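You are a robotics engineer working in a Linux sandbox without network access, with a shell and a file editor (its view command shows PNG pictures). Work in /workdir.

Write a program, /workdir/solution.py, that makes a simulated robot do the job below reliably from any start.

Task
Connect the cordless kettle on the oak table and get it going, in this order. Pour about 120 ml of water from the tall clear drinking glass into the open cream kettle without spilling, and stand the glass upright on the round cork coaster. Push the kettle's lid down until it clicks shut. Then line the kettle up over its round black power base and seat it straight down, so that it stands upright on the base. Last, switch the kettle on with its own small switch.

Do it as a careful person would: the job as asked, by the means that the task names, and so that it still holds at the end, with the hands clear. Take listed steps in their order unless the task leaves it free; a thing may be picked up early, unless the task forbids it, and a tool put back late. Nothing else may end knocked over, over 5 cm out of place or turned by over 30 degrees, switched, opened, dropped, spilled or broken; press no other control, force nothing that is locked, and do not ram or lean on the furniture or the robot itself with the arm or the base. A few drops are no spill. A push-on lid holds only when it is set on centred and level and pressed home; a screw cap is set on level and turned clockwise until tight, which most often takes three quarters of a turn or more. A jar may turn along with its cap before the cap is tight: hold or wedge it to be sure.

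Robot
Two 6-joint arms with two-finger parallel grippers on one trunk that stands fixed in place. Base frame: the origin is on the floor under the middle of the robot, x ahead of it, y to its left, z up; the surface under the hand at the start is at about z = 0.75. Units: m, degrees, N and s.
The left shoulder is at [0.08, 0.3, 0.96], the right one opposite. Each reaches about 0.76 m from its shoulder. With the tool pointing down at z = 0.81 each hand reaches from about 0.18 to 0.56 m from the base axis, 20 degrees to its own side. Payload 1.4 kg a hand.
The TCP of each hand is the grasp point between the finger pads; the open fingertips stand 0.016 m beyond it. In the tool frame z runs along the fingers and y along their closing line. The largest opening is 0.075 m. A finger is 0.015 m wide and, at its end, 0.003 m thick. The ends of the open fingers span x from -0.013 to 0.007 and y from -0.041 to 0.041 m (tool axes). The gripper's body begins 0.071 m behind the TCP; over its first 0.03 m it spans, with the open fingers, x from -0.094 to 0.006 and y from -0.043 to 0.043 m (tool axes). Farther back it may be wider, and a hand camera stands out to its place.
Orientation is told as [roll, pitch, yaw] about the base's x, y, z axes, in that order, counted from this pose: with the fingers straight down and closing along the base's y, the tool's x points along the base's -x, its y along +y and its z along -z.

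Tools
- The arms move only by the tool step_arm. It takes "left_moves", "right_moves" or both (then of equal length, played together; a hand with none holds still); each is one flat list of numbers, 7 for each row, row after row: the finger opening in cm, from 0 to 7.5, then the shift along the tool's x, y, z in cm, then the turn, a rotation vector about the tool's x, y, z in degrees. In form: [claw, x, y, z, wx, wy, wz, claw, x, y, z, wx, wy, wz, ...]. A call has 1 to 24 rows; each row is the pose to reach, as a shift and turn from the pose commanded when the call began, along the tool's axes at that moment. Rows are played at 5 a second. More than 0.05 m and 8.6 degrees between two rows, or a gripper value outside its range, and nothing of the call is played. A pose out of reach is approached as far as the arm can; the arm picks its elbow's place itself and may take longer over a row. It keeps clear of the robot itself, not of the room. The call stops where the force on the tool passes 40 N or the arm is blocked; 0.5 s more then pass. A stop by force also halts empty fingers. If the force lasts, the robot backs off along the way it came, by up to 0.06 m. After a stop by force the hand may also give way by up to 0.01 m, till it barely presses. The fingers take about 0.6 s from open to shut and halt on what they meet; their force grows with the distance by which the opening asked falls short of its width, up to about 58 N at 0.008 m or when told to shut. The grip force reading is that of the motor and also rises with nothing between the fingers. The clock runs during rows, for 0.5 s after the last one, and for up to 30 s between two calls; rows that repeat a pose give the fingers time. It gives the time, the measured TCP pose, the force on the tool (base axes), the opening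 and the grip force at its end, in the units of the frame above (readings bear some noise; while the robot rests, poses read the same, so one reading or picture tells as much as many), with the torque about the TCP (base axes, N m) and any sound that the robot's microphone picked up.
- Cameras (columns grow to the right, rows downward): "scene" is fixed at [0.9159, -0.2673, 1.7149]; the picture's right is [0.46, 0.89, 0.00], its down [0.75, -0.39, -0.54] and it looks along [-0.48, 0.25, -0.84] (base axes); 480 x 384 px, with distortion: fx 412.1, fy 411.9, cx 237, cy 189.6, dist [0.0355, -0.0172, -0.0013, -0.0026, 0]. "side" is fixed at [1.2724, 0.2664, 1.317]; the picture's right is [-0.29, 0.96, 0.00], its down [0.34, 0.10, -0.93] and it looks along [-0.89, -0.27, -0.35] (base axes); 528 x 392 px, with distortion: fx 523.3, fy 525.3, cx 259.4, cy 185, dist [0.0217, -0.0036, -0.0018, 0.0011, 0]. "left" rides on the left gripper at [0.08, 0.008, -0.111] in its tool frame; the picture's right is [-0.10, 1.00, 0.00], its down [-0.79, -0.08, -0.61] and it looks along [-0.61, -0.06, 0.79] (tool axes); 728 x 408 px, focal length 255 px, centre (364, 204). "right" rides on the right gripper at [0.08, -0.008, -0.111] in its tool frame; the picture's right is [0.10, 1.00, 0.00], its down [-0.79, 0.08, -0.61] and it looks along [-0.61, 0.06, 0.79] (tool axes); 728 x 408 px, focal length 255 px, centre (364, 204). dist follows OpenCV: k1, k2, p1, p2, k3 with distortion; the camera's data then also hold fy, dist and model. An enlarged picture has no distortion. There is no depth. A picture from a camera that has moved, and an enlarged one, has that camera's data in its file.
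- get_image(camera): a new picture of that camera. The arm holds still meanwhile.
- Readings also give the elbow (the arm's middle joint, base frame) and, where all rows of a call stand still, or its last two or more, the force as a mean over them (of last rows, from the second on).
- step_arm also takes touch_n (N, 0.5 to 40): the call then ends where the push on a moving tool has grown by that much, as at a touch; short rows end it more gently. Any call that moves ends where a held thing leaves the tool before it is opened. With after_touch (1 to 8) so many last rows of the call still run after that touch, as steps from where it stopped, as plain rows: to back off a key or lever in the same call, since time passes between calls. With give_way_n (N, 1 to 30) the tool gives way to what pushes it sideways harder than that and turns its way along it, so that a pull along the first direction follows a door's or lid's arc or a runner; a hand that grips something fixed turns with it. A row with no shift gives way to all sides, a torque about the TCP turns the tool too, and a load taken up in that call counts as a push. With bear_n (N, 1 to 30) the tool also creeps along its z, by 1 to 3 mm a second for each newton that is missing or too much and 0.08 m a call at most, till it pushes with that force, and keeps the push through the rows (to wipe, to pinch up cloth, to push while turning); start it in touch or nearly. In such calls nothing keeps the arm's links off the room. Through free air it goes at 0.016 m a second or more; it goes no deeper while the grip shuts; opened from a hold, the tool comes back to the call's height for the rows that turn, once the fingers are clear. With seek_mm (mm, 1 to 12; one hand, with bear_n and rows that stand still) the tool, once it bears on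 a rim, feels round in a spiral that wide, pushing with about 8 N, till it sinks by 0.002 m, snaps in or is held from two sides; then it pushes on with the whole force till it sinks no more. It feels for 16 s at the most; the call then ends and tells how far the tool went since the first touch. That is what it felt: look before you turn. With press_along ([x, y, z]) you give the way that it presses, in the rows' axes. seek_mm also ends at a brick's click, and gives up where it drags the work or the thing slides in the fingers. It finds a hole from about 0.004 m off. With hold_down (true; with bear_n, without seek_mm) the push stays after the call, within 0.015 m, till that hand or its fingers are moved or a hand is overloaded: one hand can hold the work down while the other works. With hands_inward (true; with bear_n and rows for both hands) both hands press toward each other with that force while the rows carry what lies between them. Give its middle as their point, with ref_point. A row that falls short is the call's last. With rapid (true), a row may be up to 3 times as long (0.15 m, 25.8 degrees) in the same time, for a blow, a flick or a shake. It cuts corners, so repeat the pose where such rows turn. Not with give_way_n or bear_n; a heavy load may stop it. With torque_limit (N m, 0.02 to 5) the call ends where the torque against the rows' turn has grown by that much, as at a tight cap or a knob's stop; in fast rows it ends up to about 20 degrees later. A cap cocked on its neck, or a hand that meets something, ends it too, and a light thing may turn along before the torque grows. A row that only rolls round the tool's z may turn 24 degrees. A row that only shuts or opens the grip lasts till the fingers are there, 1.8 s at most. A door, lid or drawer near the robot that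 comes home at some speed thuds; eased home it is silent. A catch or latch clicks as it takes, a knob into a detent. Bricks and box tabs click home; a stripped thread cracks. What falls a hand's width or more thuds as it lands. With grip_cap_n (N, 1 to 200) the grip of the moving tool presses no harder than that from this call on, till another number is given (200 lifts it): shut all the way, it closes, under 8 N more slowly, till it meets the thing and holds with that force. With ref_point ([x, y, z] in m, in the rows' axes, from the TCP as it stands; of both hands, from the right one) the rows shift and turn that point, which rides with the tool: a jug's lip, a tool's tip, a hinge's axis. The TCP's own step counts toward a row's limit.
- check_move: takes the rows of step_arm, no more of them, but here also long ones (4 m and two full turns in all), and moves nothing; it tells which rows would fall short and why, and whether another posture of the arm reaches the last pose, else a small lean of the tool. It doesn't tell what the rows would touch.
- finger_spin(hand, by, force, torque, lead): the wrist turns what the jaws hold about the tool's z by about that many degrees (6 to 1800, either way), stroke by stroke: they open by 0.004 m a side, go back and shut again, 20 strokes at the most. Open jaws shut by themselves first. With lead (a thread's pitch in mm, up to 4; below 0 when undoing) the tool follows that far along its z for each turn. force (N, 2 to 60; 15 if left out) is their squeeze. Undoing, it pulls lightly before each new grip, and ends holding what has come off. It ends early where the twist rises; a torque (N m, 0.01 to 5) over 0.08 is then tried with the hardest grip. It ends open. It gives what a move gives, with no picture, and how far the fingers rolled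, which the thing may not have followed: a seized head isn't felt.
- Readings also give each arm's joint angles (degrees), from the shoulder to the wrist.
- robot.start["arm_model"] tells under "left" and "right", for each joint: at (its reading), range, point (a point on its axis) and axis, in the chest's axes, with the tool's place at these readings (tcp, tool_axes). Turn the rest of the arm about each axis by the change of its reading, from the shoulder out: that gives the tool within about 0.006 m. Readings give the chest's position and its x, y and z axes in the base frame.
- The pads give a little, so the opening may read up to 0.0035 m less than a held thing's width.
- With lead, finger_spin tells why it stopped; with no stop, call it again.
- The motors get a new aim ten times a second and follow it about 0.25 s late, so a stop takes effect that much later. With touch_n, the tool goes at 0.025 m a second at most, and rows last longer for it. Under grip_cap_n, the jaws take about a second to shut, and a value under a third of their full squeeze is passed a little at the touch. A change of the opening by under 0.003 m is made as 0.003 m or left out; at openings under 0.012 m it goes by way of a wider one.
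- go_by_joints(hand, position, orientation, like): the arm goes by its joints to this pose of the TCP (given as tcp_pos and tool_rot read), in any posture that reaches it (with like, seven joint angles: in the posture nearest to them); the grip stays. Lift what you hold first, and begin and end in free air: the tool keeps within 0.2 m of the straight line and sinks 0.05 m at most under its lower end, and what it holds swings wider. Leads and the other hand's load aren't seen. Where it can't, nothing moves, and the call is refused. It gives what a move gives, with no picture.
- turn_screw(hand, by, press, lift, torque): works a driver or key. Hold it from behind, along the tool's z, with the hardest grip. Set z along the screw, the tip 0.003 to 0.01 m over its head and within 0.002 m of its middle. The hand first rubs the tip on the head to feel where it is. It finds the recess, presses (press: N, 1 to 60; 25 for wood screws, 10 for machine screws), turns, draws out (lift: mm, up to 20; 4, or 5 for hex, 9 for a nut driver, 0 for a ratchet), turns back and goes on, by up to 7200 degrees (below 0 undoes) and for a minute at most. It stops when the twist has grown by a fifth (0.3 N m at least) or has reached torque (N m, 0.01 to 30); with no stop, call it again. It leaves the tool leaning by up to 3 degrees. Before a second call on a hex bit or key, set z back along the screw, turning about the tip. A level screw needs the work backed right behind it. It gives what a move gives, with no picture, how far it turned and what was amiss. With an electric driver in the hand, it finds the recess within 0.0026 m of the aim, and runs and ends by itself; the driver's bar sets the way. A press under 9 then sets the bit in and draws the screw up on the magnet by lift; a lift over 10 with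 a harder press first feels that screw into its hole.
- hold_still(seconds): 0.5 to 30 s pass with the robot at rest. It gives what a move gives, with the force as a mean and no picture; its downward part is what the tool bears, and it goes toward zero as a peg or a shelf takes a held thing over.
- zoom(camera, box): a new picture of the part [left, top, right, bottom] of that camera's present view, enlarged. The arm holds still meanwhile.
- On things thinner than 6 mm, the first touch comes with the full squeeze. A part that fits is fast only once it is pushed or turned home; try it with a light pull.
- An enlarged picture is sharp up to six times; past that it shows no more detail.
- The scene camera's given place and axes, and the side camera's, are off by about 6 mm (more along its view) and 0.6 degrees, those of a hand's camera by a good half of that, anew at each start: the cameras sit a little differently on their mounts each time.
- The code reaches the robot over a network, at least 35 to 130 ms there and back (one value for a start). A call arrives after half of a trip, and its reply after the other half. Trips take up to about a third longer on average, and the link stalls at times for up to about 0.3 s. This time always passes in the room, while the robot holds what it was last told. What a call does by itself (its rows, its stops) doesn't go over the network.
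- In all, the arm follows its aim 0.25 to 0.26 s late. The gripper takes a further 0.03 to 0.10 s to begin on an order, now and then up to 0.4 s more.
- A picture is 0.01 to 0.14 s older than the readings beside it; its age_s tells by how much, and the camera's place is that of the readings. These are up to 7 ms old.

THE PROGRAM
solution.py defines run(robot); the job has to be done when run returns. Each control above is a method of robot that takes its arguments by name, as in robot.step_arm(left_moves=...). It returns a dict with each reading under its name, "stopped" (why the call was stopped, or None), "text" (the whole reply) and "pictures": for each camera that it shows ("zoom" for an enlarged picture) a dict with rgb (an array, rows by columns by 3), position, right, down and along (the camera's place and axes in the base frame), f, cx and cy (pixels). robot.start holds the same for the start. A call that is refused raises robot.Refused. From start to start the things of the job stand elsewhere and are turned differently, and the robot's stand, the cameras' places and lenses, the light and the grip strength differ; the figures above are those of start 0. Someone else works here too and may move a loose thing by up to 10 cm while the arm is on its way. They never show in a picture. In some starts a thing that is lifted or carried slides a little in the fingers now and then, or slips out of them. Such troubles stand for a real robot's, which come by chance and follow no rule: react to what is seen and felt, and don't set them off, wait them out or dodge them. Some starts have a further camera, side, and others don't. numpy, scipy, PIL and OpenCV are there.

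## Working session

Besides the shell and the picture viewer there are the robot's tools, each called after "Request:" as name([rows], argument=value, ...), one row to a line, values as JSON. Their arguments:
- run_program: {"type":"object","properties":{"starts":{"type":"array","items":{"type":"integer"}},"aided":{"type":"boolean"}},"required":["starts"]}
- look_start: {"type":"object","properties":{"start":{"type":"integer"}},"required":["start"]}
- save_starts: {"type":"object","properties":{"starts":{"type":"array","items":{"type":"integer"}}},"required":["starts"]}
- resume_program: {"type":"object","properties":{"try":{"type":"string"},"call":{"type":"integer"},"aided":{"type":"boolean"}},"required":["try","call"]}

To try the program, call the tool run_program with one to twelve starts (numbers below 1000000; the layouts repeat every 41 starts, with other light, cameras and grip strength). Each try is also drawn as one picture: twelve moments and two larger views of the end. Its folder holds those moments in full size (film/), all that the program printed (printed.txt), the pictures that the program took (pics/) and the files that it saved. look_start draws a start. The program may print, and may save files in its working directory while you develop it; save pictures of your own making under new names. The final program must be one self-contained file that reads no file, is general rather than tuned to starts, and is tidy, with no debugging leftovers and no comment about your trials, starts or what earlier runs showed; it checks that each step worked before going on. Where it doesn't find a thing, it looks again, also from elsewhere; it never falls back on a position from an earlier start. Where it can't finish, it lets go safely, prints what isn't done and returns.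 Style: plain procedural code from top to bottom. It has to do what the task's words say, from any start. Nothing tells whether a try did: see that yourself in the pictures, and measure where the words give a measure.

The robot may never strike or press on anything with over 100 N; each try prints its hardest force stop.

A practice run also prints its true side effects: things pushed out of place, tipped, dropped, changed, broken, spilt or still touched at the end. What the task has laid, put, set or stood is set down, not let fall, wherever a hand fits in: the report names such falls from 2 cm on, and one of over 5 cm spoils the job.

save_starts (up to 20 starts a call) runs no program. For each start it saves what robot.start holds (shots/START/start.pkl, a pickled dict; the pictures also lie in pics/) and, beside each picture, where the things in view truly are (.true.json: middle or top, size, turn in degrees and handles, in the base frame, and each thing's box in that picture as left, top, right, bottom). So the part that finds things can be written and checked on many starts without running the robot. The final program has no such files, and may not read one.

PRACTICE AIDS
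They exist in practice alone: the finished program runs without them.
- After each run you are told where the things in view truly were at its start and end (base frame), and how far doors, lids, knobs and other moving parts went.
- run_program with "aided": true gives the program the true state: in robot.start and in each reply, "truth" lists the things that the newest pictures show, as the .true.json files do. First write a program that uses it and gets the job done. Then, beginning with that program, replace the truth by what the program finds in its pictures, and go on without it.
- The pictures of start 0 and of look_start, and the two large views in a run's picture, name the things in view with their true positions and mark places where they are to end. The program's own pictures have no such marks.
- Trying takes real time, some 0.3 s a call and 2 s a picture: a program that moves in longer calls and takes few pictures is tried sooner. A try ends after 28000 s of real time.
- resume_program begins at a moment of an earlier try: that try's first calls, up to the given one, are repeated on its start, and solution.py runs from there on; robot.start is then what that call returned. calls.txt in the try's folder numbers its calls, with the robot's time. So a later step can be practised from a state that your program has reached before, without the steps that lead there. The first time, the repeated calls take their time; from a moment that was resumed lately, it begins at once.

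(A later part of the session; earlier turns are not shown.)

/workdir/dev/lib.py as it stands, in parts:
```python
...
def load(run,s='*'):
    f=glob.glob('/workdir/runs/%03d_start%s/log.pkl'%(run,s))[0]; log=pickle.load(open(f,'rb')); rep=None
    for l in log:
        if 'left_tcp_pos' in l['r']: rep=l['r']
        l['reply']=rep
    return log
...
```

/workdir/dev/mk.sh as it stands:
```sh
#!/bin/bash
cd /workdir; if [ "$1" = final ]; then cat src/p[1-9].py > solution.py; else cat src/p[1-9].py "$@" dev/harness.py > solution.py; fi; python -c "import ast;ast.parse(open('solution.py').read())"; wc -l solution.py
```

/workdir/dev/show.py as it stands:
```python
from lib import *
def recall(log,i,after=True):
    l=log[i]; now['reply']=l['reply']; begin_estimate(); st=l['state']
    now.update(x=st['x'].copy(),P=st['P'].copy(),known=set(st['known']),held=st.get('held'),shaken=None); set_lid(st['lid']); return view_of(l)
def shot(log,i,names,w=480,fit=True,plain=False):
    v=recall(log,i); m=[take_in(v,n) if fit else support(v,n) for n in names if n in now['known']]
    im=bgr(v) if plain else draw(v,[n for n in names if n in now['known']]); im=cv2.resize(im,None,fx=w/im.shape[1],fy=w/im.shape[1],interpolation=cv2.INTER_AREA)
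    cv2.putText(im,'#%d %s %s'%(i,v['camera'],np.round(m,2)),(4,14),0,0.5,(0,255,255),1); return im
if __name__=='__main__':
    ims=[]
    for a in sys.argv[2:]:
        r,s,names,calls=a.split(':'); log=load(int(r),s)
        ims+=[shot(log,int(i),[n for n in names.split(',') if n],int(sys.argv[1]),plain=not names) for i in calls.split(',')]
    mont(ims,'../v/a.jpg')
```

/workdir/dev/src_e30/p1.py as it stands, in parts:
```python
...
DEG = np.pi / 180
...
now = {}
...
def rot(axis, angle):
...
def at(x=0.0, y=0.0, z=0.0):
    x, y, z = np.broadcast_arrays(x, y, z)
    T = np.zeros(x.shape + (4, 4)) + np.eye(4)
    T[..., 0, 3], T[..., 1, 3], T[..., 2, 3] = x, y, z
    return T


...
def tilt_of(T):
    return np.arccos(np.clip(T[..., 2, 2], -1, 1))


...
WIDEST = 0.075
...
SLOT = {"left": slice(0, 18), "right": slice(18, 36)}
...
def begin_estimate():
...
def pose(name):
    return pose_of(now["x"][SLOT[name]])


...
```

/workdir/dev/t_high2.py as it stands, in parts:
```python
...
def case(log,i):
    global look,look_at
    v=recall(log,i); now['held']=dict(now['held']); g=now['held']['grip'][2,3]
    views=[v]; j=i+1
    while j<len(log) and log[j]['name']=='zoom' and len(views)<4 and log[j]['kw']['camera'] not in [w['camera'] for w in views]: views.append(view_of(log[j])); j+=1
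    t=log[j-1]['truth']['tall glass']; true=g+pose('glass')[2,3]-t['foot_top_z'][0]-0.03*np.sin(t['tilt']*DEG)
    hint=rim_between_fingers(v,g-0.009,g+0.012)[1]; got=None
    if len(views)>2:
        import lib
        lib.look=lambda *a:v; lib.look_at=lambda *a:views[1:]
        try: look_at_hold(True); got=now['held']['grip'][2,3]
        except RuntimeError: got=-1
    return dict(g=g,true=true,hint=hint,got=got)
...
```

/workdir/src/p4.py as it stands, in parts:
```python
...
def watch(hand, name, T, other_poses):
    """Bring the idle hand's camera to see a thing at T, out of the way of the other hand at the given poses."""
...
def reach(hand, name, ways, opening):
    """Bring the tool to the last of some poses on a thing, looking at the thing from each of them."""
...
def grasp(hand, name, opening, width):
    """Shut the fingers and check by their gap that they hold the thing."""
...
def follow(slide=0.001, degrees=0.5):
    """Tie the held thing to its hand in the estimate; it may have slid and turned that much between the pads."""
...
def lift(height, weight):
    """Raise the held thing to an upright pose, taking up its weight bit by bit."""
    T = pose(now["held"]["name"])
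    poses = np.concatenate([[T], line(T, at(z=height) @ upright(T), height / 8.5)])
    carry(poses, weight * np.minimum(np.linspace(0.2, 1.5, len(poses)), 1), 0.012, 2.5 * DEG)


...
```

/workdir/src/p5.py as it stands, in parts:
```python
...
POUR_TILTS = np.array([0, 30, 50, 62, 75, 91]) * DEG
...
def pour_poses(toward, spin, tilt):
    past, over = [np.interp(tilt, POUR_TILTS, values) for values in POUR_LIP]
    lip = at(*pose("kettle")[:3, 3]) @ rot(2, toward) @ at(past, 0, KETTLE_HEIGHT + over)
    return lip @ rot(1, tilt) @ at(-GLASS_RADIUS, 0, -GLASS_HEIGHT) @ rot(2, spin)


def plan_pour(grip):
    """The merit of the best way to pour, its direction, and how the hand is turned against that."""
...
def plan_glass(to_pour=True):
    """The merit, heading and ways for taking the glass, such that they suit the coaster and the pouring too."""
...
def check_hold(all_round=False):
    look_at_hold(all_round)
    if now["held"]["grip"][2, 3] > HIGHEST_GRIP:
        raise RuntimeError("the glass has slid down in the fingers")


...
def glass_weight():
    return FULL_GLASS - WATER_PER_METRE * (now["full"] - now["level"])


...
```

```bash
cd /workdir/dev; sed -i "s/    v=recall(log,i); now\['held'\]=dict(now\['held'\]); g=/    v=recall(log,i); now['whole']={}; now['held']=dict(now['held']); g=/" t_high2.py; export OMP_NUM_THREADS=1 OPENBLAS_NUM_THREADS=1; (time python t_high2.py 0) > /tmp/h0.txt 2>&1 & (time python t_high2.py 1) > /tmp/h1.txt 2>&1; wait; tail -5 /tmp/h0.txt /tmp/h1.txt; cat x_high.py
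```

```text
# dev only: hold the glass at several heights and take the pictures as if it were held as usual
def collect():
    now["full"] = now["level"] = level_at_first()
    make_handy([plan_glass, plan_lid, plan_carry])
    for k, top in enumerate((0.135, 0.155, 0.168, 0.175)):
        merit, heading, ways, goal = plan_glass(True)
        d = top - ways[-1][2, 3]
        if k == 0:
            stops = list(at(*pose("glass")[:3, 3]) @ rot(2, heading) @ ways) + list(pour_poses(*plan_pour(ways[-1])[1:], POUR_TILTS) @ ways[-1])
            watch("left", "glass", goal, stops + [goal @ ways[-1], at(z=0.07) @ goal @ ways[-1]])
        now["x"][SLOT["glass"]][5] = heading
        reach("right", "glass", at(z=d) @ ways, WIDEST)
        grasp("right", "glass", WIDEST, 0.059)
        lift(0.03, glass_weight())
        for spot in (None, at(z=-0.035) @ goal, at(-0.02, -0.04, -0.035) @ goal):
            try:
                if spot is not None: carry(way_to(spot))
            except RuntimeError as e:
                print('skip', e); continue
            call("hold_still", seconds=1.0)
            true = now["held"]["grip"]; now["held"]["grip"] = at(z=-d) @ true; follow()
            call("hold_still", seconds=0.55)
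            look("right"); look_at("glass", ["left"] + fixed_cameras())
            now["held"]["grip"] = true; follow()
        put_back(); let_go()
        observe("glass", [look("right")])
STEPS = [("collect", collect, ["glass"])]tail: option used in invalid context -- 5
```

```bash
cd /workdir/dev; tail -n 5 /tmp/h0.txt; tail -n 5 /tmp/h1.txt; python - <<'E'
import pickle,numpy as np
o=pickle.load(open('/tmp/high0.pkl','rb'))+pickle.load(open('/tmp/high1.pkl','rb'))
print(len(o))
nom=[c for c in o if c['id'][0]!=59]
print('nominal',len(nom),'hints>0.15',sum(c['hint']>0.15 for c in nom),'fitted',sum(c['got'] is not None for c in nom))
for c in nom:
    if c['got'] is not None and (abs(c['got']-c['true'])>0.006 or c['hint']>0.15): print(c['id'],*['%s %.3f'%(k,c[k]) for k in ('g','true','hint','got')])
hi=[c for c in o if c['id'][0]==59 and c['got'] is not None]
print('high',len(hi),'ok',sum(abs(c['got']-c['true'])<0.008 for c in hi))
for c in hi:
    if abs(c['got']-c['true'])>=0.008: print(c['id'],*['%s %.3f'%(k,c[k]) for k in ('g','true','hint','got')])
E
```

```text
real	1m51.128s
user	1m45.680s
sys	0m2.439s

real	1m58.513s
user	1m53.377s
sys	0m2.342s
652
nominal 558 hints>0.15 8 fitted 54
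(50, 72, 66) g 0.099 true 0.101 hint 0.180 got 0.095
(50, 72, 95) g 0.096 true 0.109 hint -0.014 got 0.098
(42, 41, 124) g 0.098 true 0.101 hint 0.012 got 0.088
high 94 ok 93
(59, 743941, 78) g 0.099 true 0.136 hint 0.001 got 0.109
```

```bash
cd /workdir; cat > dev/x_high2.py <<'E'
# dev only: the first time, the glass is in truth held near its rim while the program thinks it is held as usual
_take = take_glass
def take_glass(to_pour):
    if now.get("fooled"):
        return _take(to_pour)
    now["fooled"] = True
    merit, heading, ways, goal = plan_glass(to_pour)
    top = (0.174, 0.165, 0.15)[int(pose("base")[0, 3] * 10000) % 3]
    d = top - ways[-1][2, 3]
    print("held at", top)
    stops = list(at(*pose("glass")[:3, 3]) @ rot(2, heading) @ ways) + list(pour_poses(*plan_pour(ways[-1])[1:], POUR_TILTS) @ ways[-1])
    watch("left", "glass", goal, stops + [goal @ ways[-1]])
    now["x"][SLOT["glass"]][5] = heading
    reach("right", "glass", at(z=d) @ ways, WIDEST)
    grasp("right", "glass", WIDEST, 0.059)
    lift(0.03, glass_weight())
    now["held"]["grip"] = at(z=-d) @ now["held"]["grip"]; follow()
    if int(pose("base")[1, 3] * 10000) % 2:
        check_hold()
    else:
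        print("first check skipped")
STEPS = STEPS[:2]
E
dev/mk.sh dev/x_high2.py; sed -n 285,400p src/p5.py
```

```text
2107 solution.py
        level, sure = read_level(readings, ["left"] + fixed_cameras(), lowest, highest)
        if sure:
            return level
    print("The water's level does not show clearly; it is judged from the pictures and from what was expected.")
    return level


def bring_to_kettle():
    """Hold the glass beside the kettle, ready to pour; gives the direction and the turn of the hand for that."""
    for _ in range(4):
        merit, toward, spin = plan_pour(now["held"]["grip"])
        if merit < 0:
            raise RuntimeError("there is no room to pour")
        carry(way_to(pour_poses(toward, spin, 0.0)))
        check_hold()
        if observe("kettle", look_at("kettle", ["left"])) < 0.015:
            return toward, spin
    raise RuntimeError("the kettle does not stay in its place")


def tip_glass(toward, spin, tilt):
    """Tip the glass over the kettle, wait while the water runs, and right it again."""
    before, slow = glass_weight(), min(tilt_that_keeps(now["level"]) - 3 * DEG, tilt - 3 * DEG)
    after = FULL_GLASS - WATER_PER_METRE * WANTED_DROP
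    try:
        carry(pour_poses(toward, spin, np.linspace(0, slow, 16)))
        ahead = np.clip(slow - tilt_of(pose("glass")), -4 * DEG, 4 * DEG)
        aims = np.linspace(slow, tilt + ahead - 0.7 * DEG, 8)
        carry(pour_poses(toward, spin, aims), np.linspace(before, after, 8), 0.004, 1 * DEG)
        for _ in range(5):
            call("hold_still", seconds=1.0)
            follow()
            lacking = tilt - tilt_of(pose("glass"))
            if lacking < 0.25 * DEG:
                break
            aims = aims[-1:] + min(lacking, 1.5 * DEG)
            carry(pour_poses(toward, spin, aims), None, 0.004, 1 * DEG)
        call("hold_still", seconds=2.0)
    finally:
        follow()
        now["tipped"] = tilt_of(pose("glass"))
        now["level"] = min(now["level"], np.interp(now["tipped"] - now["lag"], *wedges()))
        if still_held():
            carry(pour_poses(toward, spin, np.linspace(now["tipped"], 0, 16)), glass_weight())


def pour():
    """Pour in a few goes, reading the level after each and learning from it how far to tip."""
    if now["tipped"] is None:
        see_lid()
        if now["lid"] == 0:
            raise RuntimeError("the kettle is not open")
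        now["full"] = now["level"] = level_at_first()
    make_handy([plan_glass, plan_lid, plan_carry])
    take_glass(True)
    show_glass()
    if now["tipped"] is None:
        now["full"] = now["level"] = level_in_hand(now["level"], 0.4, *FILL_LEVELS)
    else:
        now["level"] = level_in_hand(now["level"], 0.08, now["level"] - 0.016, now["full"] + 0.005)
    goal = now["full"] - WANTED_DROP
    for _ in range(8):
        if now["level"] < goal + 0.0022:
            print(f"Poured about {(now['full'] - now['level']) / WANTED_DROP * 120:.0f} ml.")
            return
        now["poured_by"] = bring_to_kettle()
        tip_glass(*now["poured_by"], tilt_that_keeps(goal + 0.11 * (now["level"] - goal)) + now["lag"])
        # A glass that has turned between the pads was tipped less than was thought, which teaches little.
        turned = show_glass()
        expected, doubt = now["level"] + 0.13 * turned, 0.016 + 0.13 * turned
        now["level"] = level_in_hand(expected, 0.08, expected - doubt, expected + doubt)
        lacking = now["tipped"] - now["lag"] - tilt_that_keeps(now["level"])
        now["lag"] += 0.6 * np.clip(lacking, -3 * DEG, (1 if turned < 1.5 * DEG else 0.2) * DEG)
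    raise RuntimeError("the water is not down to its mark")


def plan_coaster():
    grip = now["held"]["grip"]
    merit, goal = over_coaster(np.array([grip @ now["way_out"]["right"], grip]))
    if merit < 0:
        raise RuntimeError("the coaster is out of reach")
    return goal


def stand_glass():
    """Stand the glass in the middle of the coaster, and see that it is there."""
    if now["held"] is None:
        if apart(pose("glass"), pose("coaster")) < 0.014:
            return
        take_glass(False)
    else:
        goal = plan_coaster()
        watch("left", "coaster", goal, np.array([pose("glass"), goal]) @ now["held"]["grip"])
        observe("coaster", look_at("coaster", ["left"]))
    for _ in range(4):
        goal = plan_coaster()
        carry(way_to(goal))
        moved = observe("coaster", look_at_hold(True, 0.04))
        learn_trim("right")
        if moved < 0.015:
            break
    # The soft arm reaches a little farther out as it comes down.
    spot = pose("coaster")[:2, 3] - 0.005 * unit((pose("coaster") - arm_root("right"))[:2, 3])
    set_down(at(*spot, TABLE + COASTER_HEIGHT - 0.001) @ rot(2, yaw_of(goal)))
    let_go()
    views = [look("right")] + look_at("glass", ["left"], 0.04)
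    observe("coaster", views)
    observe("glass", views)
    if apart(pose("glass"), pose("coaster")) > 0.014:
        raise RuntimeError("the glass is not in the middle of the coaster")
    travel("right", survey_poses("right")[0], WIDEST)


# ---------------------------------------------------------------- the lid

def best_of(paths, opening, cost):
```

Request:
run_program(starts=[430672,829065,3,11,17,22,29,36], aided=true)

```text
start 430672: the program ran to its end; ended at 266 s after 207 calls; force stops 0; side effects: none; picture: runs/060_start430672/film.png
truly, at the start (base frame, m): tall glass middle [0.486, -0.117, 0.838], turned -151.0 degrees; kettle middle [0.523, 0.041, 0.848], turned 172.0 degrees; coaster middle [0.581, -0.295, 0.753], turned -94.0 degrees; kettle lid middle [0.501, 0.043, 1.006], turned to 81.8 degrees (shut 0.0, open 82.0); kettle base top [0.545, 0.313, 0.767], turned 65.0 degrees; kettle switch middle [0.512, 0.14, 0.772], turned to 0.0 degrees (shut 0.0, open 14.0); sugar bowl lid middle [0.43, -0.31, 0.826], turned 90.0 degrees; sugar bowl middle [0.43, -0.31, 0.782], turned 90.0 degrees; kettle base middle [0.545, 0.313, 0.761], turned 65.0 degrees; kettle base cord middle [0.468, 0.498, 0.773]; kettle plug middle [0.42, 0.558, 0.89], turned 0.0 degrees; water jug middle [0.45, -0.55, 0.855], turned 120.0 degrees; upholstery button middle [0.675, -0.34, 0.758], turned 90.0 degrees; upholstery button middle [0.67, -0.45, 0.758], turned 90.0 degrees; upholstery button middle [0.72, -0.4, 0.758], turned 90.0 degrees; iron plug middle [0.67, 0.558, 0.89], turned 0.0 degrees
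truly, at the end (base frame, m): tall glass middle [0.577, -0.299, 0.844], turned 127.0 degrees; kettle middle [0.454, 0.074, 0.848], turned 90.0 degrees; coaster middle [0.581, -0.295, 0.753], turned -94.0 degrees; kettle lid middle [0.454, 0.095, 1.006], turned to 81.8 degrees (shut 0.0, open 82.0); kettle base top [0.545, 0.313, 0.767], turned 65.0 degrees; kettle switch middle [0.551, 0.098, 0.772], turned to 0.0 degrees (shut 0.0, open 14.0); sugar bowl lid middle [0.43, -0.31, 0.826], turned 90.0 degrees; sugar bowl middle [0.43, -0.31, 0.782], turned 90.0 degrees; kettle plug middle [0.42, 0.558, 0.89], turned 0.0 degrees; water jug middle [0.45, -0.55, 0.855], turned 120.0 degrees; kettle base cord middle [0.468, 0.498, 0.773]; kettle base middle [0.545, 0.313, 0.761], turned 65.0 degrees
truly, parts that move: kettle lid turns from 0 (shut) to 82 (open) degrees: 81.8 at the start, 81.8 to 82 on the way, 81.8 at the end; kettle switch turns from 0 (shut) to 14 (open) degrees: 0 at the start, 0 to 0 on the way, 0 at the end; dial turns from 0 (shut) to 355 (open) degrees: 0 at the start, 0 to 0 on the way, 0 at the end; iron heat dial turns from 0 (shut) to 270 (open) degrees: 0 at the start, 0 to 0 on the way, 0 at the end
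held at 0.174
first check skipped
Trouble with pouring the water into the kettle: the glass has slid down in the fingers.
Trouble with pouring the water into the kettle: the glass has slid down in the fingers.
Poured about 117 ml.
All steps are done.
calls 207 sim 265.5 real 670 cpu 63 MB 295

start 829065: the program ran to its end; ended at 311 s after 208 calls; force stops 0; side effects: none; picture: runs/060_start829065/film.png
truly, at the start (base frame, m): tall glass middle [0.568, -0.156, 0.838], turned 10.0 degrees; kettle middle [0.526, -0.002, 0.848], turned 10.0 degrees; coaster middle [0.668, -0.271, 0.753], turned 95.0 degrees; kettle lid middle [0.547, 0.003, 1.006], turned to 81.8 degrees (shut 0.0, open 82.0); kettle base top [0.491, 0.348, 0.767], turned 58.0 degrees; kettle switch middle [0.566, -0.093, 0.772], turned to 0.0 degrees (shut 0.0, open 14.0); sugar bowl lid middle [0.48, -0.36, 0.826], turned 90.0 degrees; sugar bowl middle [0.48, -0.36, 0.782], turned 90.0 degrees; kettle base middle [0.491, 0.348, 0.761], turned 58.0 degrees; kettle plug middle [0.47, 0.508, 0.89], turned 0.0 degrees; kettle base cord middle [0.448, 0.48, 0.776]; water jug middle [0.5, -0.6, 0.855], turned 120.0 degrees; upholstery button middle [0.725, -0.39, 0.758], turned 90.0 degrees; iron plug middle [0.72, 0.508, 0.89], turned 0.0 degrees; upholstery button middle [0.72, -0.5, 0.758], turned 90.0 degrees; upholstery button middle [0.77, -0.45, 0.758], turned 90.0 degrees
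truly, at the end (base frame, m): tall glass middle [0.662, -0.27, 0.844], turned -29.0 degrees; kettle middle [0.455, 0.053, 0.848], turned 82.0 degrees; coaster middle [0.668, -0.271, 0.753], turned 95.0 degrees; kettle lid middle [0.458, 0.074, 1.006], turned to 81.8 degrees (shut 0.0, open 82.0); kettle base top [0.491, 0.348, 0.767], turned 58.0 degrees; kettle switch middle [0.554, 0.063, 0.772], turned to 0.0 degrees (shut 0.0, open 14.0); sugar bowl lid middle [0.48, -0.36, 0.826], turned 90.0 degrees; kettle plug middle [0.47, 0.508, 0.89], turned 0.0 degrees; sugar bowl middle [0.48, -0.36, 0.782], turned 90.0 degrees; kettle base middle [0.491, 0.348, 0.761], turned 58.0 degrees; kettle base cord middle [0.448, 0.48, 0.776]
truly, parts that move: kettle lid turns from 0 (shut) to 82 (open) degrees: 81.8 at the start, 81.8 to 81.9 on the way, 81.8 at the end; kettle switch turns from 0 (shut) to 14 (open) degrees: 0 at the start, 0 to 0 on the way, 0 at the end; iron heat dial turns from 0 (shut) to 270 (open) degrees: 0 at the start, 0 to 0 on the way, 0 at the end
held at 0.15
Trouble with pouring the water into the kettle: the glass has slid down in the fingers.
Poured about 119 ml.
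All steps are done.
calls 208 sim 311.3 real 840 cpu 134 MB 295

start 3: the program ran to its end; ended at 240 s after 184 calls; force stops 0; side effects: none; picture: runs/060_start3/film.png
truly, at the start (base frame, m): tall glass middle [0.393, -0.133, 0.838], turned -177.0 degrees; kettle middle [0.531, 0.001, 0.848], turned 3.0 degrees; coaster middle [0.578, -0.216, 0.753], turned -17.0 degrees; kettle lid middle [0.553, 0.003, 1.006], turned to 81.8 degrees (shut 0.0, open 82.0); kettle base top [0.431, 0.411, 0.767], turned -150.0 degrees; kettle switch middle [0.56, -0.094, 0.772], turned to 0.0 degrees (shut 0.0, open 14.0); sugar bowl lid middle [0.43, -0.31, 0.826], turned 90.0 degrees; sugar bowl middle [0.43, -0.31, 0.782], turned 90.0 degrees; kettle base cord middle [0.381, 0.441, 0.791]; kettle base middle [0.431, 0.411, 0.761], turned -150.0 degrees; kettle plug middle [0.42, 0.558, 0.89], turned 0.0 degrees; water jug middle [0.45, -0.55, 0.855], turned 120.0 degrees; upholstery button middle [0.675, -0.34, 0.758], turned 90.0 degrees; upholstery button middle [0.72, -0.4, 0.758], turned 90.0 degrees; iron plug middle [0.67, 0.558, 0.89], turned 0.0 degrees; dial middle [0.6, -0.63, 0.798], turned to 0.0 degrees (shut 0.0, open 355.0)
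truly, at the end (base frame, m): tall glass middle [0.575, -0.215, 0.844], turned 105.0 degrees; kettle middle [0.479, 0.059, 0.848], turned 91.0 degrees; coaster middle [0.578, -0.216, 0.753], turned -17.0 degrees; kettle lid middle [0.478, 0.081, 1.006], turned to 81.8 degrees (shut 0.0, open 82.0); kettle base top [0.431, 0.411, 0.767], turned -150.0 degrees; kettle switch middle [0.575, 0.084, 0.772], turned to 0.0 degrees (shut 0.0, open 14.0); sugar bowl lid middle [0.43, -0.31, 0.826], turned 90.0 degrees; sugar bowl middle [0.43, -0.31, 0.782], turned 90.0 degrees; kettle base cord middle [0.381, 0.441, 0.791]; kettle plug middle [0.42, 0.558, 0.89], turned 0.0 degrees; kettle base middle [0.431, 0.411, 0.761], turned -150.0 degrees; water jug middle [0.45, -0.55, 0.855], turned 120.0 degrees
truly, parts that move: kettle lid turns from 0 (shut) to 82 (open) degrees: 81.8 at the start, 81.8 to 81.9 on the way, 81.8 at the end; kettle switch turns from 0 (shut) to 14 (open) degrees: 0 at the start, 0 to 0 on the way, 0 at the end; dial turns from 0 (shut) to 355 (open) degrees: 0 at the start, 0 to 0 on the way, 0 at the end; iron heat dial turns from 0 (shut) to 270 (open) degrees: 0 at the start, 0 to 0 on the way, 0 at the end
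held at 0.174
Trouble with pouring the water into the kettle: the glass has slid down in the fingers.
Poured about 119 ml.
All steps are done.
calls 184 sim 240.1 real 596 cpu 55 MB 282

start 11: the program ran to its end; ended at 231 s after 164 calls; force stops 0; side effects: none; picture: runs/060_start11/film.png
truly, at the start (base frame, m): tall glass middle [0.447, -0.252, 0.838], turned 32.0 degrees; kettle middle [0.458, -0.088, 0.848], turned 169.0 degrees; coaster middle [0.604, -0.29, 0.753], turned 170.0 degrees; kettle lid middle [0.437, -0.084, 1.006], turned to 81.8 degrees (shut 0.0, open 82.0); kettle base top [0.44, 0.253, 0.767], turned 61.0 degrees; kettle switch middle [0.454, 0.012, 0.772], turned to 0.0 degrees (shut 0.0, open 14.0); kettle base middle [0.44, 0.253, 0.761], turned 61.0 degrees; kettle plug middle [0.42, 0.458, 0.89], turned 0.0 degrees; kettle base cord middle [0.402, 0.417, 0.774]; sugar bowl lid middle [0.43, -0.41, 0.826], turned 90.0 degrees; sugar bowl middle [0.43, -0.41, 0.782], turned 90.0 degrees; iron plug middle [0.67, 0.458, 0.89], turned 0.0 degrees; water jug middle [0.45, -0.65, 0.855], turned 120.0 degrees; upholstery button middle [0.675, -0.44, 0.758], turned 90.0 degrees
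truly, at the end (base frame, m): tall glass middle [0.601, -0.291, 0.844], turned 40.0 degrees; kettle middle [0.47, 0.042, 0.848], turned 93.0 degrees; coaster middle [0.604, -0.29, 0.753], turned 170.0 degrees; kettle lid middle [0.468, 0.063, 1.006], turned to 81.8 degrees (shut 0.0, open 82.0); kettle base top [0.44, 0.253, 0.767], turned 61.0 degrees; kettle switch middle [0.565, 0.072, 0.772], turned to 0.0 degrees (shut 0.0, open 14.0); kettle plug middle [0.42, 0.458, 0.89], turned 0.0 degrees; sugar bowl lid middle [0.43, -0.41, 0.826], turned 90.0 degrees; kettle base cord middle [0.402, 0.417, 0.774]; sugar bowl middle [0.43, -0.41, 0.782], turned 90.0 degrees; kettle base middle [0.44, 0.253, 0.761], turned 61.0 degrees
truly, parts that move: kettle lid turns from 0 (shut) to 82 (open) degrees: 81.8 at the start, 81.8 to 81.9 on the way, 81.8 at the end; kettle switch turns from 0 (shut) to 14 (open) degrees: 0 at the start, 0 to 0 on the way, 0 at the end; iron heat dial turns from 0 (shut) to 270 (open) degrees: 0 at the start, 0 to 0 on the way, 0 at the end
held at 0.174
Trouble with pouring the water into the kettle: the glass has slid down in the fingers.
Poured about 115 ml.
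All steps are done.
calls 164 sim 230.5 real 595 cpu 53 MB 283

start 17: the program ran to its end; ended at 414 s after 295 calls; force stops 0; side effects: none; picture: runs/060_start17/film.png
truly, at the start (base frame, m): tall glass middle [0.378, -0.253, 0.838], turned -25.0 degrees; kettle middle [0.476, -0.035, 0.848], turned -160.0 degrees; coaster middle [0.519, -0.244, 0.753], turned 26.0 degrees; kettle lid middle [0.456, -0.043, 1.006], turned to 81.8 degrees (shut 0.0, open 82.0); kettle base top [0.39, 0.251, 0.767], turned 60.0 degrees; kettle switch middle [0.421, 0.048, 0.772], turned to 0.0 degrees (shut 0.0, open 14.0); kettle base middle [0.39, 0.251, 0.761], turned 60.0 degrees; sugar bowl lid middle [0.38, -0.36, 0.826], turned 90.0 degrees; sugar bowl middle [0.38, -0.36, 0.782], turned 90.0 degrees; kettle base cord middle [0.367, 0.45, 0.773]; upholstery button middle [0.625, -0.39, 0.758], turned 90.0 degrees; upholstery button middle [0.67, -0.45, 0.758], turned 90.0 degrees; upholstery button middle [0.62, -0.5, 0.758], turned 90.0 degrees; iron plug middle [0.62, 0.508, 0.89], turned 0.0 degrees; armrest cover middle [0.77, -0.166, 0.765], its own corners [[0.894, -0.323, 0.765], [0.893, -0.029, 0.765], [0.666, -0.019, 0.769], [0.666, -0.311, 0.766]], 100% lying open; water jug middle [0.4, -0.6, 0.855], turned 120.0 degrees
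truly, at the end (base frame, m): tall glass middle [0.515, -0.247, 0.844], turned 24.0 degrees; kettle middle [0.475, 0.052, 0.848], turned 99.0 degrees; coaster middle [0.519, -0.244, 0.753], turned 25.0 degrees; kettle lid middle [0.471, 0.073, 1.006], turned to 81.8 degrees (shut 0.0, open 82.0); kettle base top [0.39, 0.251, 0.767], turned 60.0 degrees; kettle switch middle [0.567, 0.09, 0.772], turned to 0.0 degrees (shut 0.0, open 14.0); sugar bowl lid middle [0.38, -0.36, 0.826], turned 90.0 degrees; kettle plug middle [0.37, 0.508, 0.89], turned 0.0 degrees; sugar bowl middle [0.38, -0.36, 0.782], turned 90.0 degrees; kettle base middle [0.39, 0.251, 0.761], turned 60.0 degrees; kettle base cord middle [0.367, 0.45, 0.773]; water jug middle [0.4, -0.6, 0.855], turned 120.0 degrees
truly, parts that move: kettle lid turns from 0 (shut) to 82 (open) degrees: 81.8 at the start, 81.8 to 81.9 on the way, 81.8 at the end; kettle switch turns from 0 (shut) to 14 (open) degrees: 0 at the start, 0 to 0 on the way, 0 at the end; iron heat dial turns from 0 (shut) to 270 (open) degrees: 0 at the start, 0 to 0 on the way, 0 at the end
held at 0.15
first check skipped
Trouble with pouring the water into the kettle: the glass has slid down in the fingers.
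Trouble with pouring the water into the kettle: the glass has slid down in the fingers.
Trouble with pouring the water into the kettle: there is no room to pour.
Poured about 118 ml.
All steps are done.
calls 295 sim 413.9 real 921 cpu 80 MB 319

start 22: the program ran to its end; ended at 191 s after 150 calls; force stops 0; side effects: none; picture: runs/060_start22/film.png
truly, at the start (base frame, m): tall glass middle [0.371, -0.224, 0.838], turned -23.0 degrees; kettle middle [0.479, -0.011, 0.848], turned 81.0 degrees; coaster middle [0.506, -0.332, 0.753], turned 87.0 degrees; kettle lid middle [0.482, 0.011, 1.006], turned to 81.8 degrees (shut 0.0, open 82.0); kettle base top [0.424, 0.23, 0.767], turned -7.0 degrees; kettle switch middle [0.578, -0.002, 0.772], turned to 0.0 degrees (shut 0.0, open 14.0); kettle base cord middle [0.444, 0.383, 0.798]; sugar bowl lid middle [0.38, -0.36, 0.826], turned 90.0 degrees; kettle base middle [0.424, 0.23, 0.761], turned -7.0 degrees; sugar bowl middle [0.38, -0.36, 0.782], turned 90.0 degrees; upholstery button middle [0.625, -0.39, 0.758], turned 90.0 degrees; kettle plug middle [0.37, 0.508, 0.89], turned 0.0 degrees; upholstery button middle [0.67, -0.45, 0.758], turned 90.0 degrees; upholstery button middle [0.62, -0.5, 0.758], turned 90.0 degrees; iron plug middle [0.62, 0.508, 0.89], turned 0.0 degrees; armrest cover middle [0.77, -0.166, 0.765], its own corners [[0.894, -0.323, 0.765], [0.893, -0.029, 0.765], [0.666, -0.019, 0.769], [0.666, -0.311, 0.766]], 100% lying open
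truly, at the end (base frame, m): tall glass middle [0.502, -0.333, 0.844], turned -101.0 degrees; kettle middle [0.469, 0.036, 0.848], turned 95.0 degrees; coaster middle [0.507, -0.332, 0.753], turned 87.0 degrees; kettle lid middle [0.467, 0.058, 1.006], turned to 81.8 degrees (shut 0.0, open 82.0); kettle base top [0.424, 0.23, 0.767], turned -7.0 degrees; kettle switch middle [0.564, 0.068, 0.772], turned to 0.0 degrees (shut 0.0, open 14.0); sugar bowl lid middle [0.38, -0.36, 0.826], turned 90.0 degrees; kettle plug middle [0.37, 0.508, 0.89], turned 0.0 degrees; sugar bowl middle [0.38, -0.36, 0.782], turned 90.0 degrees; kettle base cord middle [0.444, 0.383, 0.798]; kettle base middle [0.424, 0.23, 0.761], turned -7.0 degrees; water jug middle [0.4, -0.6, 0.855], turned 120.0 degrees
truly, parts that move: kettle lid turns from 0 (shut) to 82 (open) degrees: 81.8 at the start, 81.8 to 81.9 on the way, 81.8 at the end; kettle switch turns from 0 (shut) to 14 (open) degrees: 0 at the start, 0 to 0 on the way, 0 at the end; iron heat dial turns from 0 (shut) to 270 (open) degrees: 0 at the start, 0 to 0 on the way, 0 at the end
held at 0.165
first check skipped
Trouble with pouring the water into the kettle: the glass has slid down in the fingers.
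Poured about 116 ml.
All steps are done.
calls 150 sim 191.3 real 507 cpu 48 MB 279

start 29: the program ran to its end; ended at 224 s after 165 calls; force stops 0; side effects: none; picture: runs/060_start29/film.png
truly, at the start (base frame, m): tall glass middle [0.342, -0.243, 0.838], turned 51.0 degrees; kettle middle [0.502, 0.007, 0.848], turned -163.0 degrees; coaster middle [0.543, -0.234, 0.753], turned 143.0 degrees; kettle lid middle [0.481, 0.0, 1.006], turned to 81.8 degrees (shut 0.0, open 82.0); kettle base top [0.51, 0.313, 0.767], turned 2.0 degrees; kettle switch middle [0.45, 0.092, 0.772], turned to 0.0 degrees (shut 0.0, open 14.0); sugar bowl lid middle [0.38, -0.36, 0.826], turned 90.0 degrees; sugar bowl middle [0.38, -0.36, 0.782], turned 90.0 degrees; kettle base middle [0.51, 0.313, 0.761], turned 2.0 degrees; kettle base cord middle [0.486, 0.433, 0.797]; upholstery button middle [0.625, -0.39, 0.758], turned 90.0 degrees; iron plug middle [0.62, 0.508, 0.89], turned 0.0 degrees; water jug middle [0.4, -0.6, 0.855], turned 120.0 degrees; upholstery button middle [0.62, -0.5, 0.758], turned 90.0 degrees; upholstery button middle [0.67, -0.45, 0.758], turned 90.0 degrees; lid middle [0.66, -0.6, 0.839], turned 90.0 degrees
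truly, at the end (base frame, m): tall glass middle [0.542, -0.237, 0.844], turned 71.0 degrees; kettle middle [0.48, 0.057, 0.848], turned 99.0 degrees; coaster middle [0.543, -0.234, 0.753], turned 143.0 degrees; kettle lid middle [0.476, 0.078, 1.006], turned to 81.8 degrees (shut 0.0, open 82.0); kettle base top [0.51, 0.313, 0.767], turned 2.0 degrees; kettle switch middle [0.572, 0.095, 0.772], turned to 0.0 degrees (shut 0.0, open 14.0); sugar bowl lid middle [0.38, -0.36, 0.826], turned 90.0 degrees; kettle plug middle [0.37, 0.508, 0.89], turned 0.0 degrees; sugar bowl middle [0.38, -0.36, 0.782], turned 90.0 degrees; kettle base cord middle [0.486, 0.433, 0.797]; kettle base middle [0.51, 0.313, 0.761], turned 2.0 degrees; water jug middle [0.4, -0.6, 0.855], turned 120.0 degrees
truly, parts that move: kettle lid turns from 0 (shut) to 82 (open) degrees: 81.8 at the start, 81.8 to 81.8 on the way, 81.8 at the end; kettle switch turns from 0 (shut) to 14 (open) degrees: 0 at the start, 0 to 0 on the way, 0 at the end; dial turns from 0 (shut) to 355 (open) degrees: 0 at the start, 0 to 0 on the way, 0 at the end; iron heat dial turns from 0 (shut) to 270 (open) degrees: 0 at the start, 0 to 0 on the way, 0 at the end
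held at 0.174
Trouble with pouring the water into the kettle: the glass has slid down in the fingers.
Poured about 122 ml.
All steps are done.
calls 165 sim 223.5 real 617 cpu 50 MB 277

start 36: the program ran to its end; ended at 250 s after 184 calls; force stops 0; side effects: none; picture: runs/060_start36/film.png
truly, at the start (base frame, m): tall glass middle [0.409, -0.183, 0.838], turned 108.0 degrees; kettle middle [0.523, 0.02, 0.848], turned -8.0 degrees; coaster middle [0.617, -0.213, 0.753], turned 144.0 degrees; kettle lid middle [0.545, 0.017, 1.006], turned to 81.8 degrees (shut 0.0, open 82.0); kettle base top [0.519, 0.401, 0.767], turned -174.0 degrees; kettle switch middle [0.533, -0.079, 0.772], turned to 0.0 degrees (shut 0.0, open 14.0); sugar bowl lid middle [0.43, -0.31, 0.826], turned 90.0 degrees; sugar bowl middle [0.43, -0.31, 0.782], turned 90.0 degrees; kettle base cord middle [0.408, 0.453, 0.78]; kettle base middle [0.519, 0.401, 0.761], turned -174.0 degrees; kettle plug middle [0.42, 0.558, 0.89], turned 0.0 degrees; water jug middle [0.45, -0.55, 0.855], turned 120.0 degrees; upholstery button middle [0.675, -0.34, 0.758], turned 90.0 degrees; upholstery button middle [0.67, -0.45, 0.758], turned 90.0 degrees; upholstery button middle [0.72, -0.4, 0.758], turned 90.0 degrees; iron plug middle [0.67, 0.558, 0.89], turned 0.0 degrees
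truly, at the end (base frame, m): tall glass middle [0.614, -0.214, 0.844], turned -146.0 degrees; kettle middle [0.487, 0.052, 0.848], turned 93.0 degrees; coaster middle [0.617, -0.213, 0.753], turned 144.0 degrees; kettle lid middle [0.485, 0.074, 1.006], turned to 81.8 degrees (shut 0.0, open 82.0); kettle base top [0.519, 0.401, 0.767], turned -174.0 degrees; kettle switch middle [0.582, 0.082, 0.772], turned to 0.0 degrees (shut 0.0, open 14.0); sugar bowl lid middle [0.43, -0.31, 0.826], turned 90.0 degrees; sugar bowl middle [0.43, -0.31, 0.782], turned 90.0 degrees; kettle plug middle [0.42, 0.558, 0.89], turned 0.0 degrees; kettle base cord middle [0.408, 0.453, 0.78]; water jug middle [0.45, -0.55, 0.855], turned 120.0 degrees; kettle base middle [0.519, 0.401, 0.761], turned -174.0 degrees
truly, parts that move: kettle lid turns from 0 (shut) to 82 (open) degrees: 81.8 at the start, 81.8 to 81.8 on the way, 81.8 at the end; kettle switch turns from 0 (shut) to 14 (open) degrees: 0 at the start, 0 to 0 on the way, 0 at the end; dial turns from 0 (shut) to 355 (open) degrees: 0 at the start, 0 to 0 on the way, 0 at the end; iron heat dial turns from 0 (shut) to 270 (open) degrees: 0 at the start, 0 to 0 on the way, 0 at the end
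held at 0.15
Trouble with pouring the water into the kettle: the glass has slid down in the fingers.
Poured about 118 ml.
All steps are done.
calls 184 sim 250.0 real 532 cpu 54 MB 280
```

```bash
cd /workdir/dev; cat > t_hold.py <<'E'
from show import *
r,s=int(sys.argv[1]),sys.argv[2]
log=load(r,s); last=None
for i,l in enumerate(log):
    h=l['state'].get('held') if l.get('state') else None
    if h and h['name']=='glass' and 'tall glass' in l.get('truth',{}) and l['name'] in('get_image','zoom'):
        now['reply']=l['reply']; begin_estimate(); st=l['state']
        now.update(x=st['x'].copy(),P=st['P'].copy(),known=set(st['known']),held=st.get('held'))
        t=l['truth']['tall glass']; g=h['grip'][2,3]
        print(i,l['name'],l['kw'].get('camera'),'g %.3f true %.3f tilt est %.1f true %.1f'%(g,g+pose('glass')[2,3]-t['foot_top_z'][0]-0.03*np.sin(t['tilt']*DEG),tilt_of(pose('glass'))/DEG,t['tilt']), 'foot %.3f'%t['foot_top_z'][0])
E
python t_hold.py 60 17 | grep -v "zoom scene\|zoom side"; grep -n "Trouble" ../runs/060_start17/trace.txt; python t_hold.py 60 430672 | grep -v "zoom scene\|zoom side"; grep -n "Trouble" ../runs/060_start430672/trace.txt
```

```text
63 get_image right g 0.101 true 0.154 tilt est 1.1 true 1.0 foot 0.759
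64 zoom left g 0.151 true 0.155 tilt est 1.2 true 1.0 foot 0.759
106 get_image right g 0.098 true 0.141 tilt est 1.6 true 0.0 foot 0.750
109 get_image right g 0.098 true 0.143 tilt est 1.1 true 2.0 foot 0.768
110 zoom left g 0.141 true 0.143 tilt est 1.2 true 2.0 foot 0.768
153 get_image right g 0.099 true 0.101 tilt est 0.5 true 0.0 foot 0.781
156 get_image right g 0.099 true 0.103 tilt est 1.1 true 1.0 foot 0.810
157 zoom left g 0.099 true 0.103 tilt est 1.1 true 1.0 foot 0.810
160 zoom left g 0.101 true 0.102 tilt est 0.9 true 1.0 foot 0.810
164 get_image right g 0.101 true 0.109 tilt est 0.6 true 0.0 foot 0.828
165 zoom left g 0.101 true 0.109 tilt est 0.6 true 0.0 foot 0.828
175 get_image right g 0.101 true 0.110 tilt est 0.3 true 3.0 foot 0.798
176 zoom left g 0.101 true 0.110 tilt est 0.3 true 3.0 foot 0.798
179 zoom left g 0.109 true 0.110 tilt est 2.7 true 3.0 foot 0.798
183 get_image right g 0.109 true 0.112 tilt est 0.8 true 1.0 foot 0.831
184 zoom left g 0.110 true 0.112 tilt est 0.8 true 1.0 foot 0.831
194 get_image right g 0.110 true 0.117 tilt est 0.3 true 7.0 foot 0.798
195 zoom left g 0.106 true 0.117 tilt est 0.3 true 7.0 foot 0.798
198 zoom left g 0.112 true 0.117 tilt est 6.1 true 7.0 foot 0.798
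202 get_image right g 0.112 true 0.115 tilt est 0.7 true 1.0 foot 0.832
203 zoom left g 0.113 true 0.115 tilt est 0.7 true 1.0 foot 0.832
213 get_image right g 0.113 true 0.117 tilt est 0.4 true 8.0 foot 0.800
214 zoom left g 0.109 true 0.117 tilt est 0.5 true 8.0 foot 0.800
217 zoom left g 0.112 true 0.118 tilt est 5.9 true 8.0 foot 0.800
249 get_image right g 0.100 true 0.101 tilt est 0.3 true 0.0 foot 0.781
252 get_image right g 0.100 true 0.102 tilt est 0.7 true 1.0 foot 0.809
253 zoom left g 0.100 true 0.102 tilt est 0.7 true 1.0 foot 0.809
256 zoom left g 0.101 true 0.102 tilt est 0.5 true 0.0 foot 0.809
260 get_image right g 0.101 true 0.104 tilt est 0.5 true 0.0 foot 0.832
261 zoom left g 0.101 true 0.104 tilt est 0.5 true 0.0 foot 0.832
271 get_image right g 0.101 true 0.104 tilt est 0.4 true 0.0 foot 0.808
272 zoom left g 0.101 true 0.104 tilt est 0.4 true 0.0 foot 0.808
275 zoom left g 0.101 true 0.104 tilt est 0.3 true 0.0 foot 0.808
279 zoom left g 0.101 true 0.103 tilt est 0.3 true 0.0 foot 0.808
281 get_image right g 0.101 true 0.103 tilt est 1.0 true 1.0 foot 0.788
282 zoom left g 0.101 true 0.103 tilt est 1.0 true 1.0 foot 0.788
61 get_image right g 0.097 true 0.172 tilt est 3.6 true 3.0 foot 0.749
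62 zoom left g 0.097 true 0.172 tilt est 3.6 true 3.0 foot 0.749
103 get_image right g 0.099 true 0.145 tilt est 3.5 true 2.0 foot 0.750
104 zoom left g 0.138 true 0.145 tilt est 3.5 true 2.0 foot 0.750
144 get_image right g 0.098 true 0.100 tilt est 0.3 true 1.0 foot 0.776
147 get_image right g 0.098 true 0.098 tilt est 0.5 true 1.0 foot 0.811
148 zoom left g 0.098 true 0.098 tilt est 0.5 true 1.0 foot 0.811
151 zoom left g 0.097 true 0.098 tilt est 0.3 true 1.0 foot 0.811
155 get_image right g 0.097 true 0.101 tilt est 1.0 true 0.0 foot 0.832
156 zoom left g 0.097 true 0.101 tilt est 1.0 true 0.0 foot 0.832
166 get_image right g 0.097 true 0.099 tilt est 0.5 true 1.0 foot 0.809
167 zoom left g 0.097 true 0.099 tilt est 0.5 true 1.0 foot 0.809
170 zoom left g 0.097 true 0.099 tilt est 0.5 true 1.0 foot 0.809
174 get_image right g 0.097 true 0.099 tilt est 0.7 true 0.0 foot 0.833
175 zoom left g 0.097 true 0.099 tilt est 0.7 true 0.0 foot 0.833
185 get_image right g 0.097 true 0.106 tilt est 0.5 true 2.0 foot 0.801
186 zoom left g 0.097 true 0.106 tilt est 0.5 true 2.0 foot 0.801
189 zoom left g 0.102 true 0.104 tilt est 1.4 true 2.0 foot 0.801
193 zoom left g 0.102 true 0.104 tilt est 1.4 true 2.0 foot 0.801
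195 get_image right g 0.102 true 0.104 tilt est 1.0 true 1.0 foot 0.788
196 zoom left g 0.102 true 0.104 tilt est 1.0 true 1.0 foot 0.788
```

```bash
cd /workdir; dev/mk.sh final; awk 'length>120' solution.py | head; python -m py_compile solution.py && echo ok; grep -n "open(\|truth\|pickle\|import " solution.py; cp solution.py dev/final_061.py; rm -rf dev/src_e31; cp -r src dev/src_e31
```

```text
2017 solution.py
ok
6:import cv2
7:import numpy as np
8:from scipy.sparse.csgraph import dijkstra
9:from scipy.spatial import ConvexHull
10:from scipy.spatial.transform import Rotation
```

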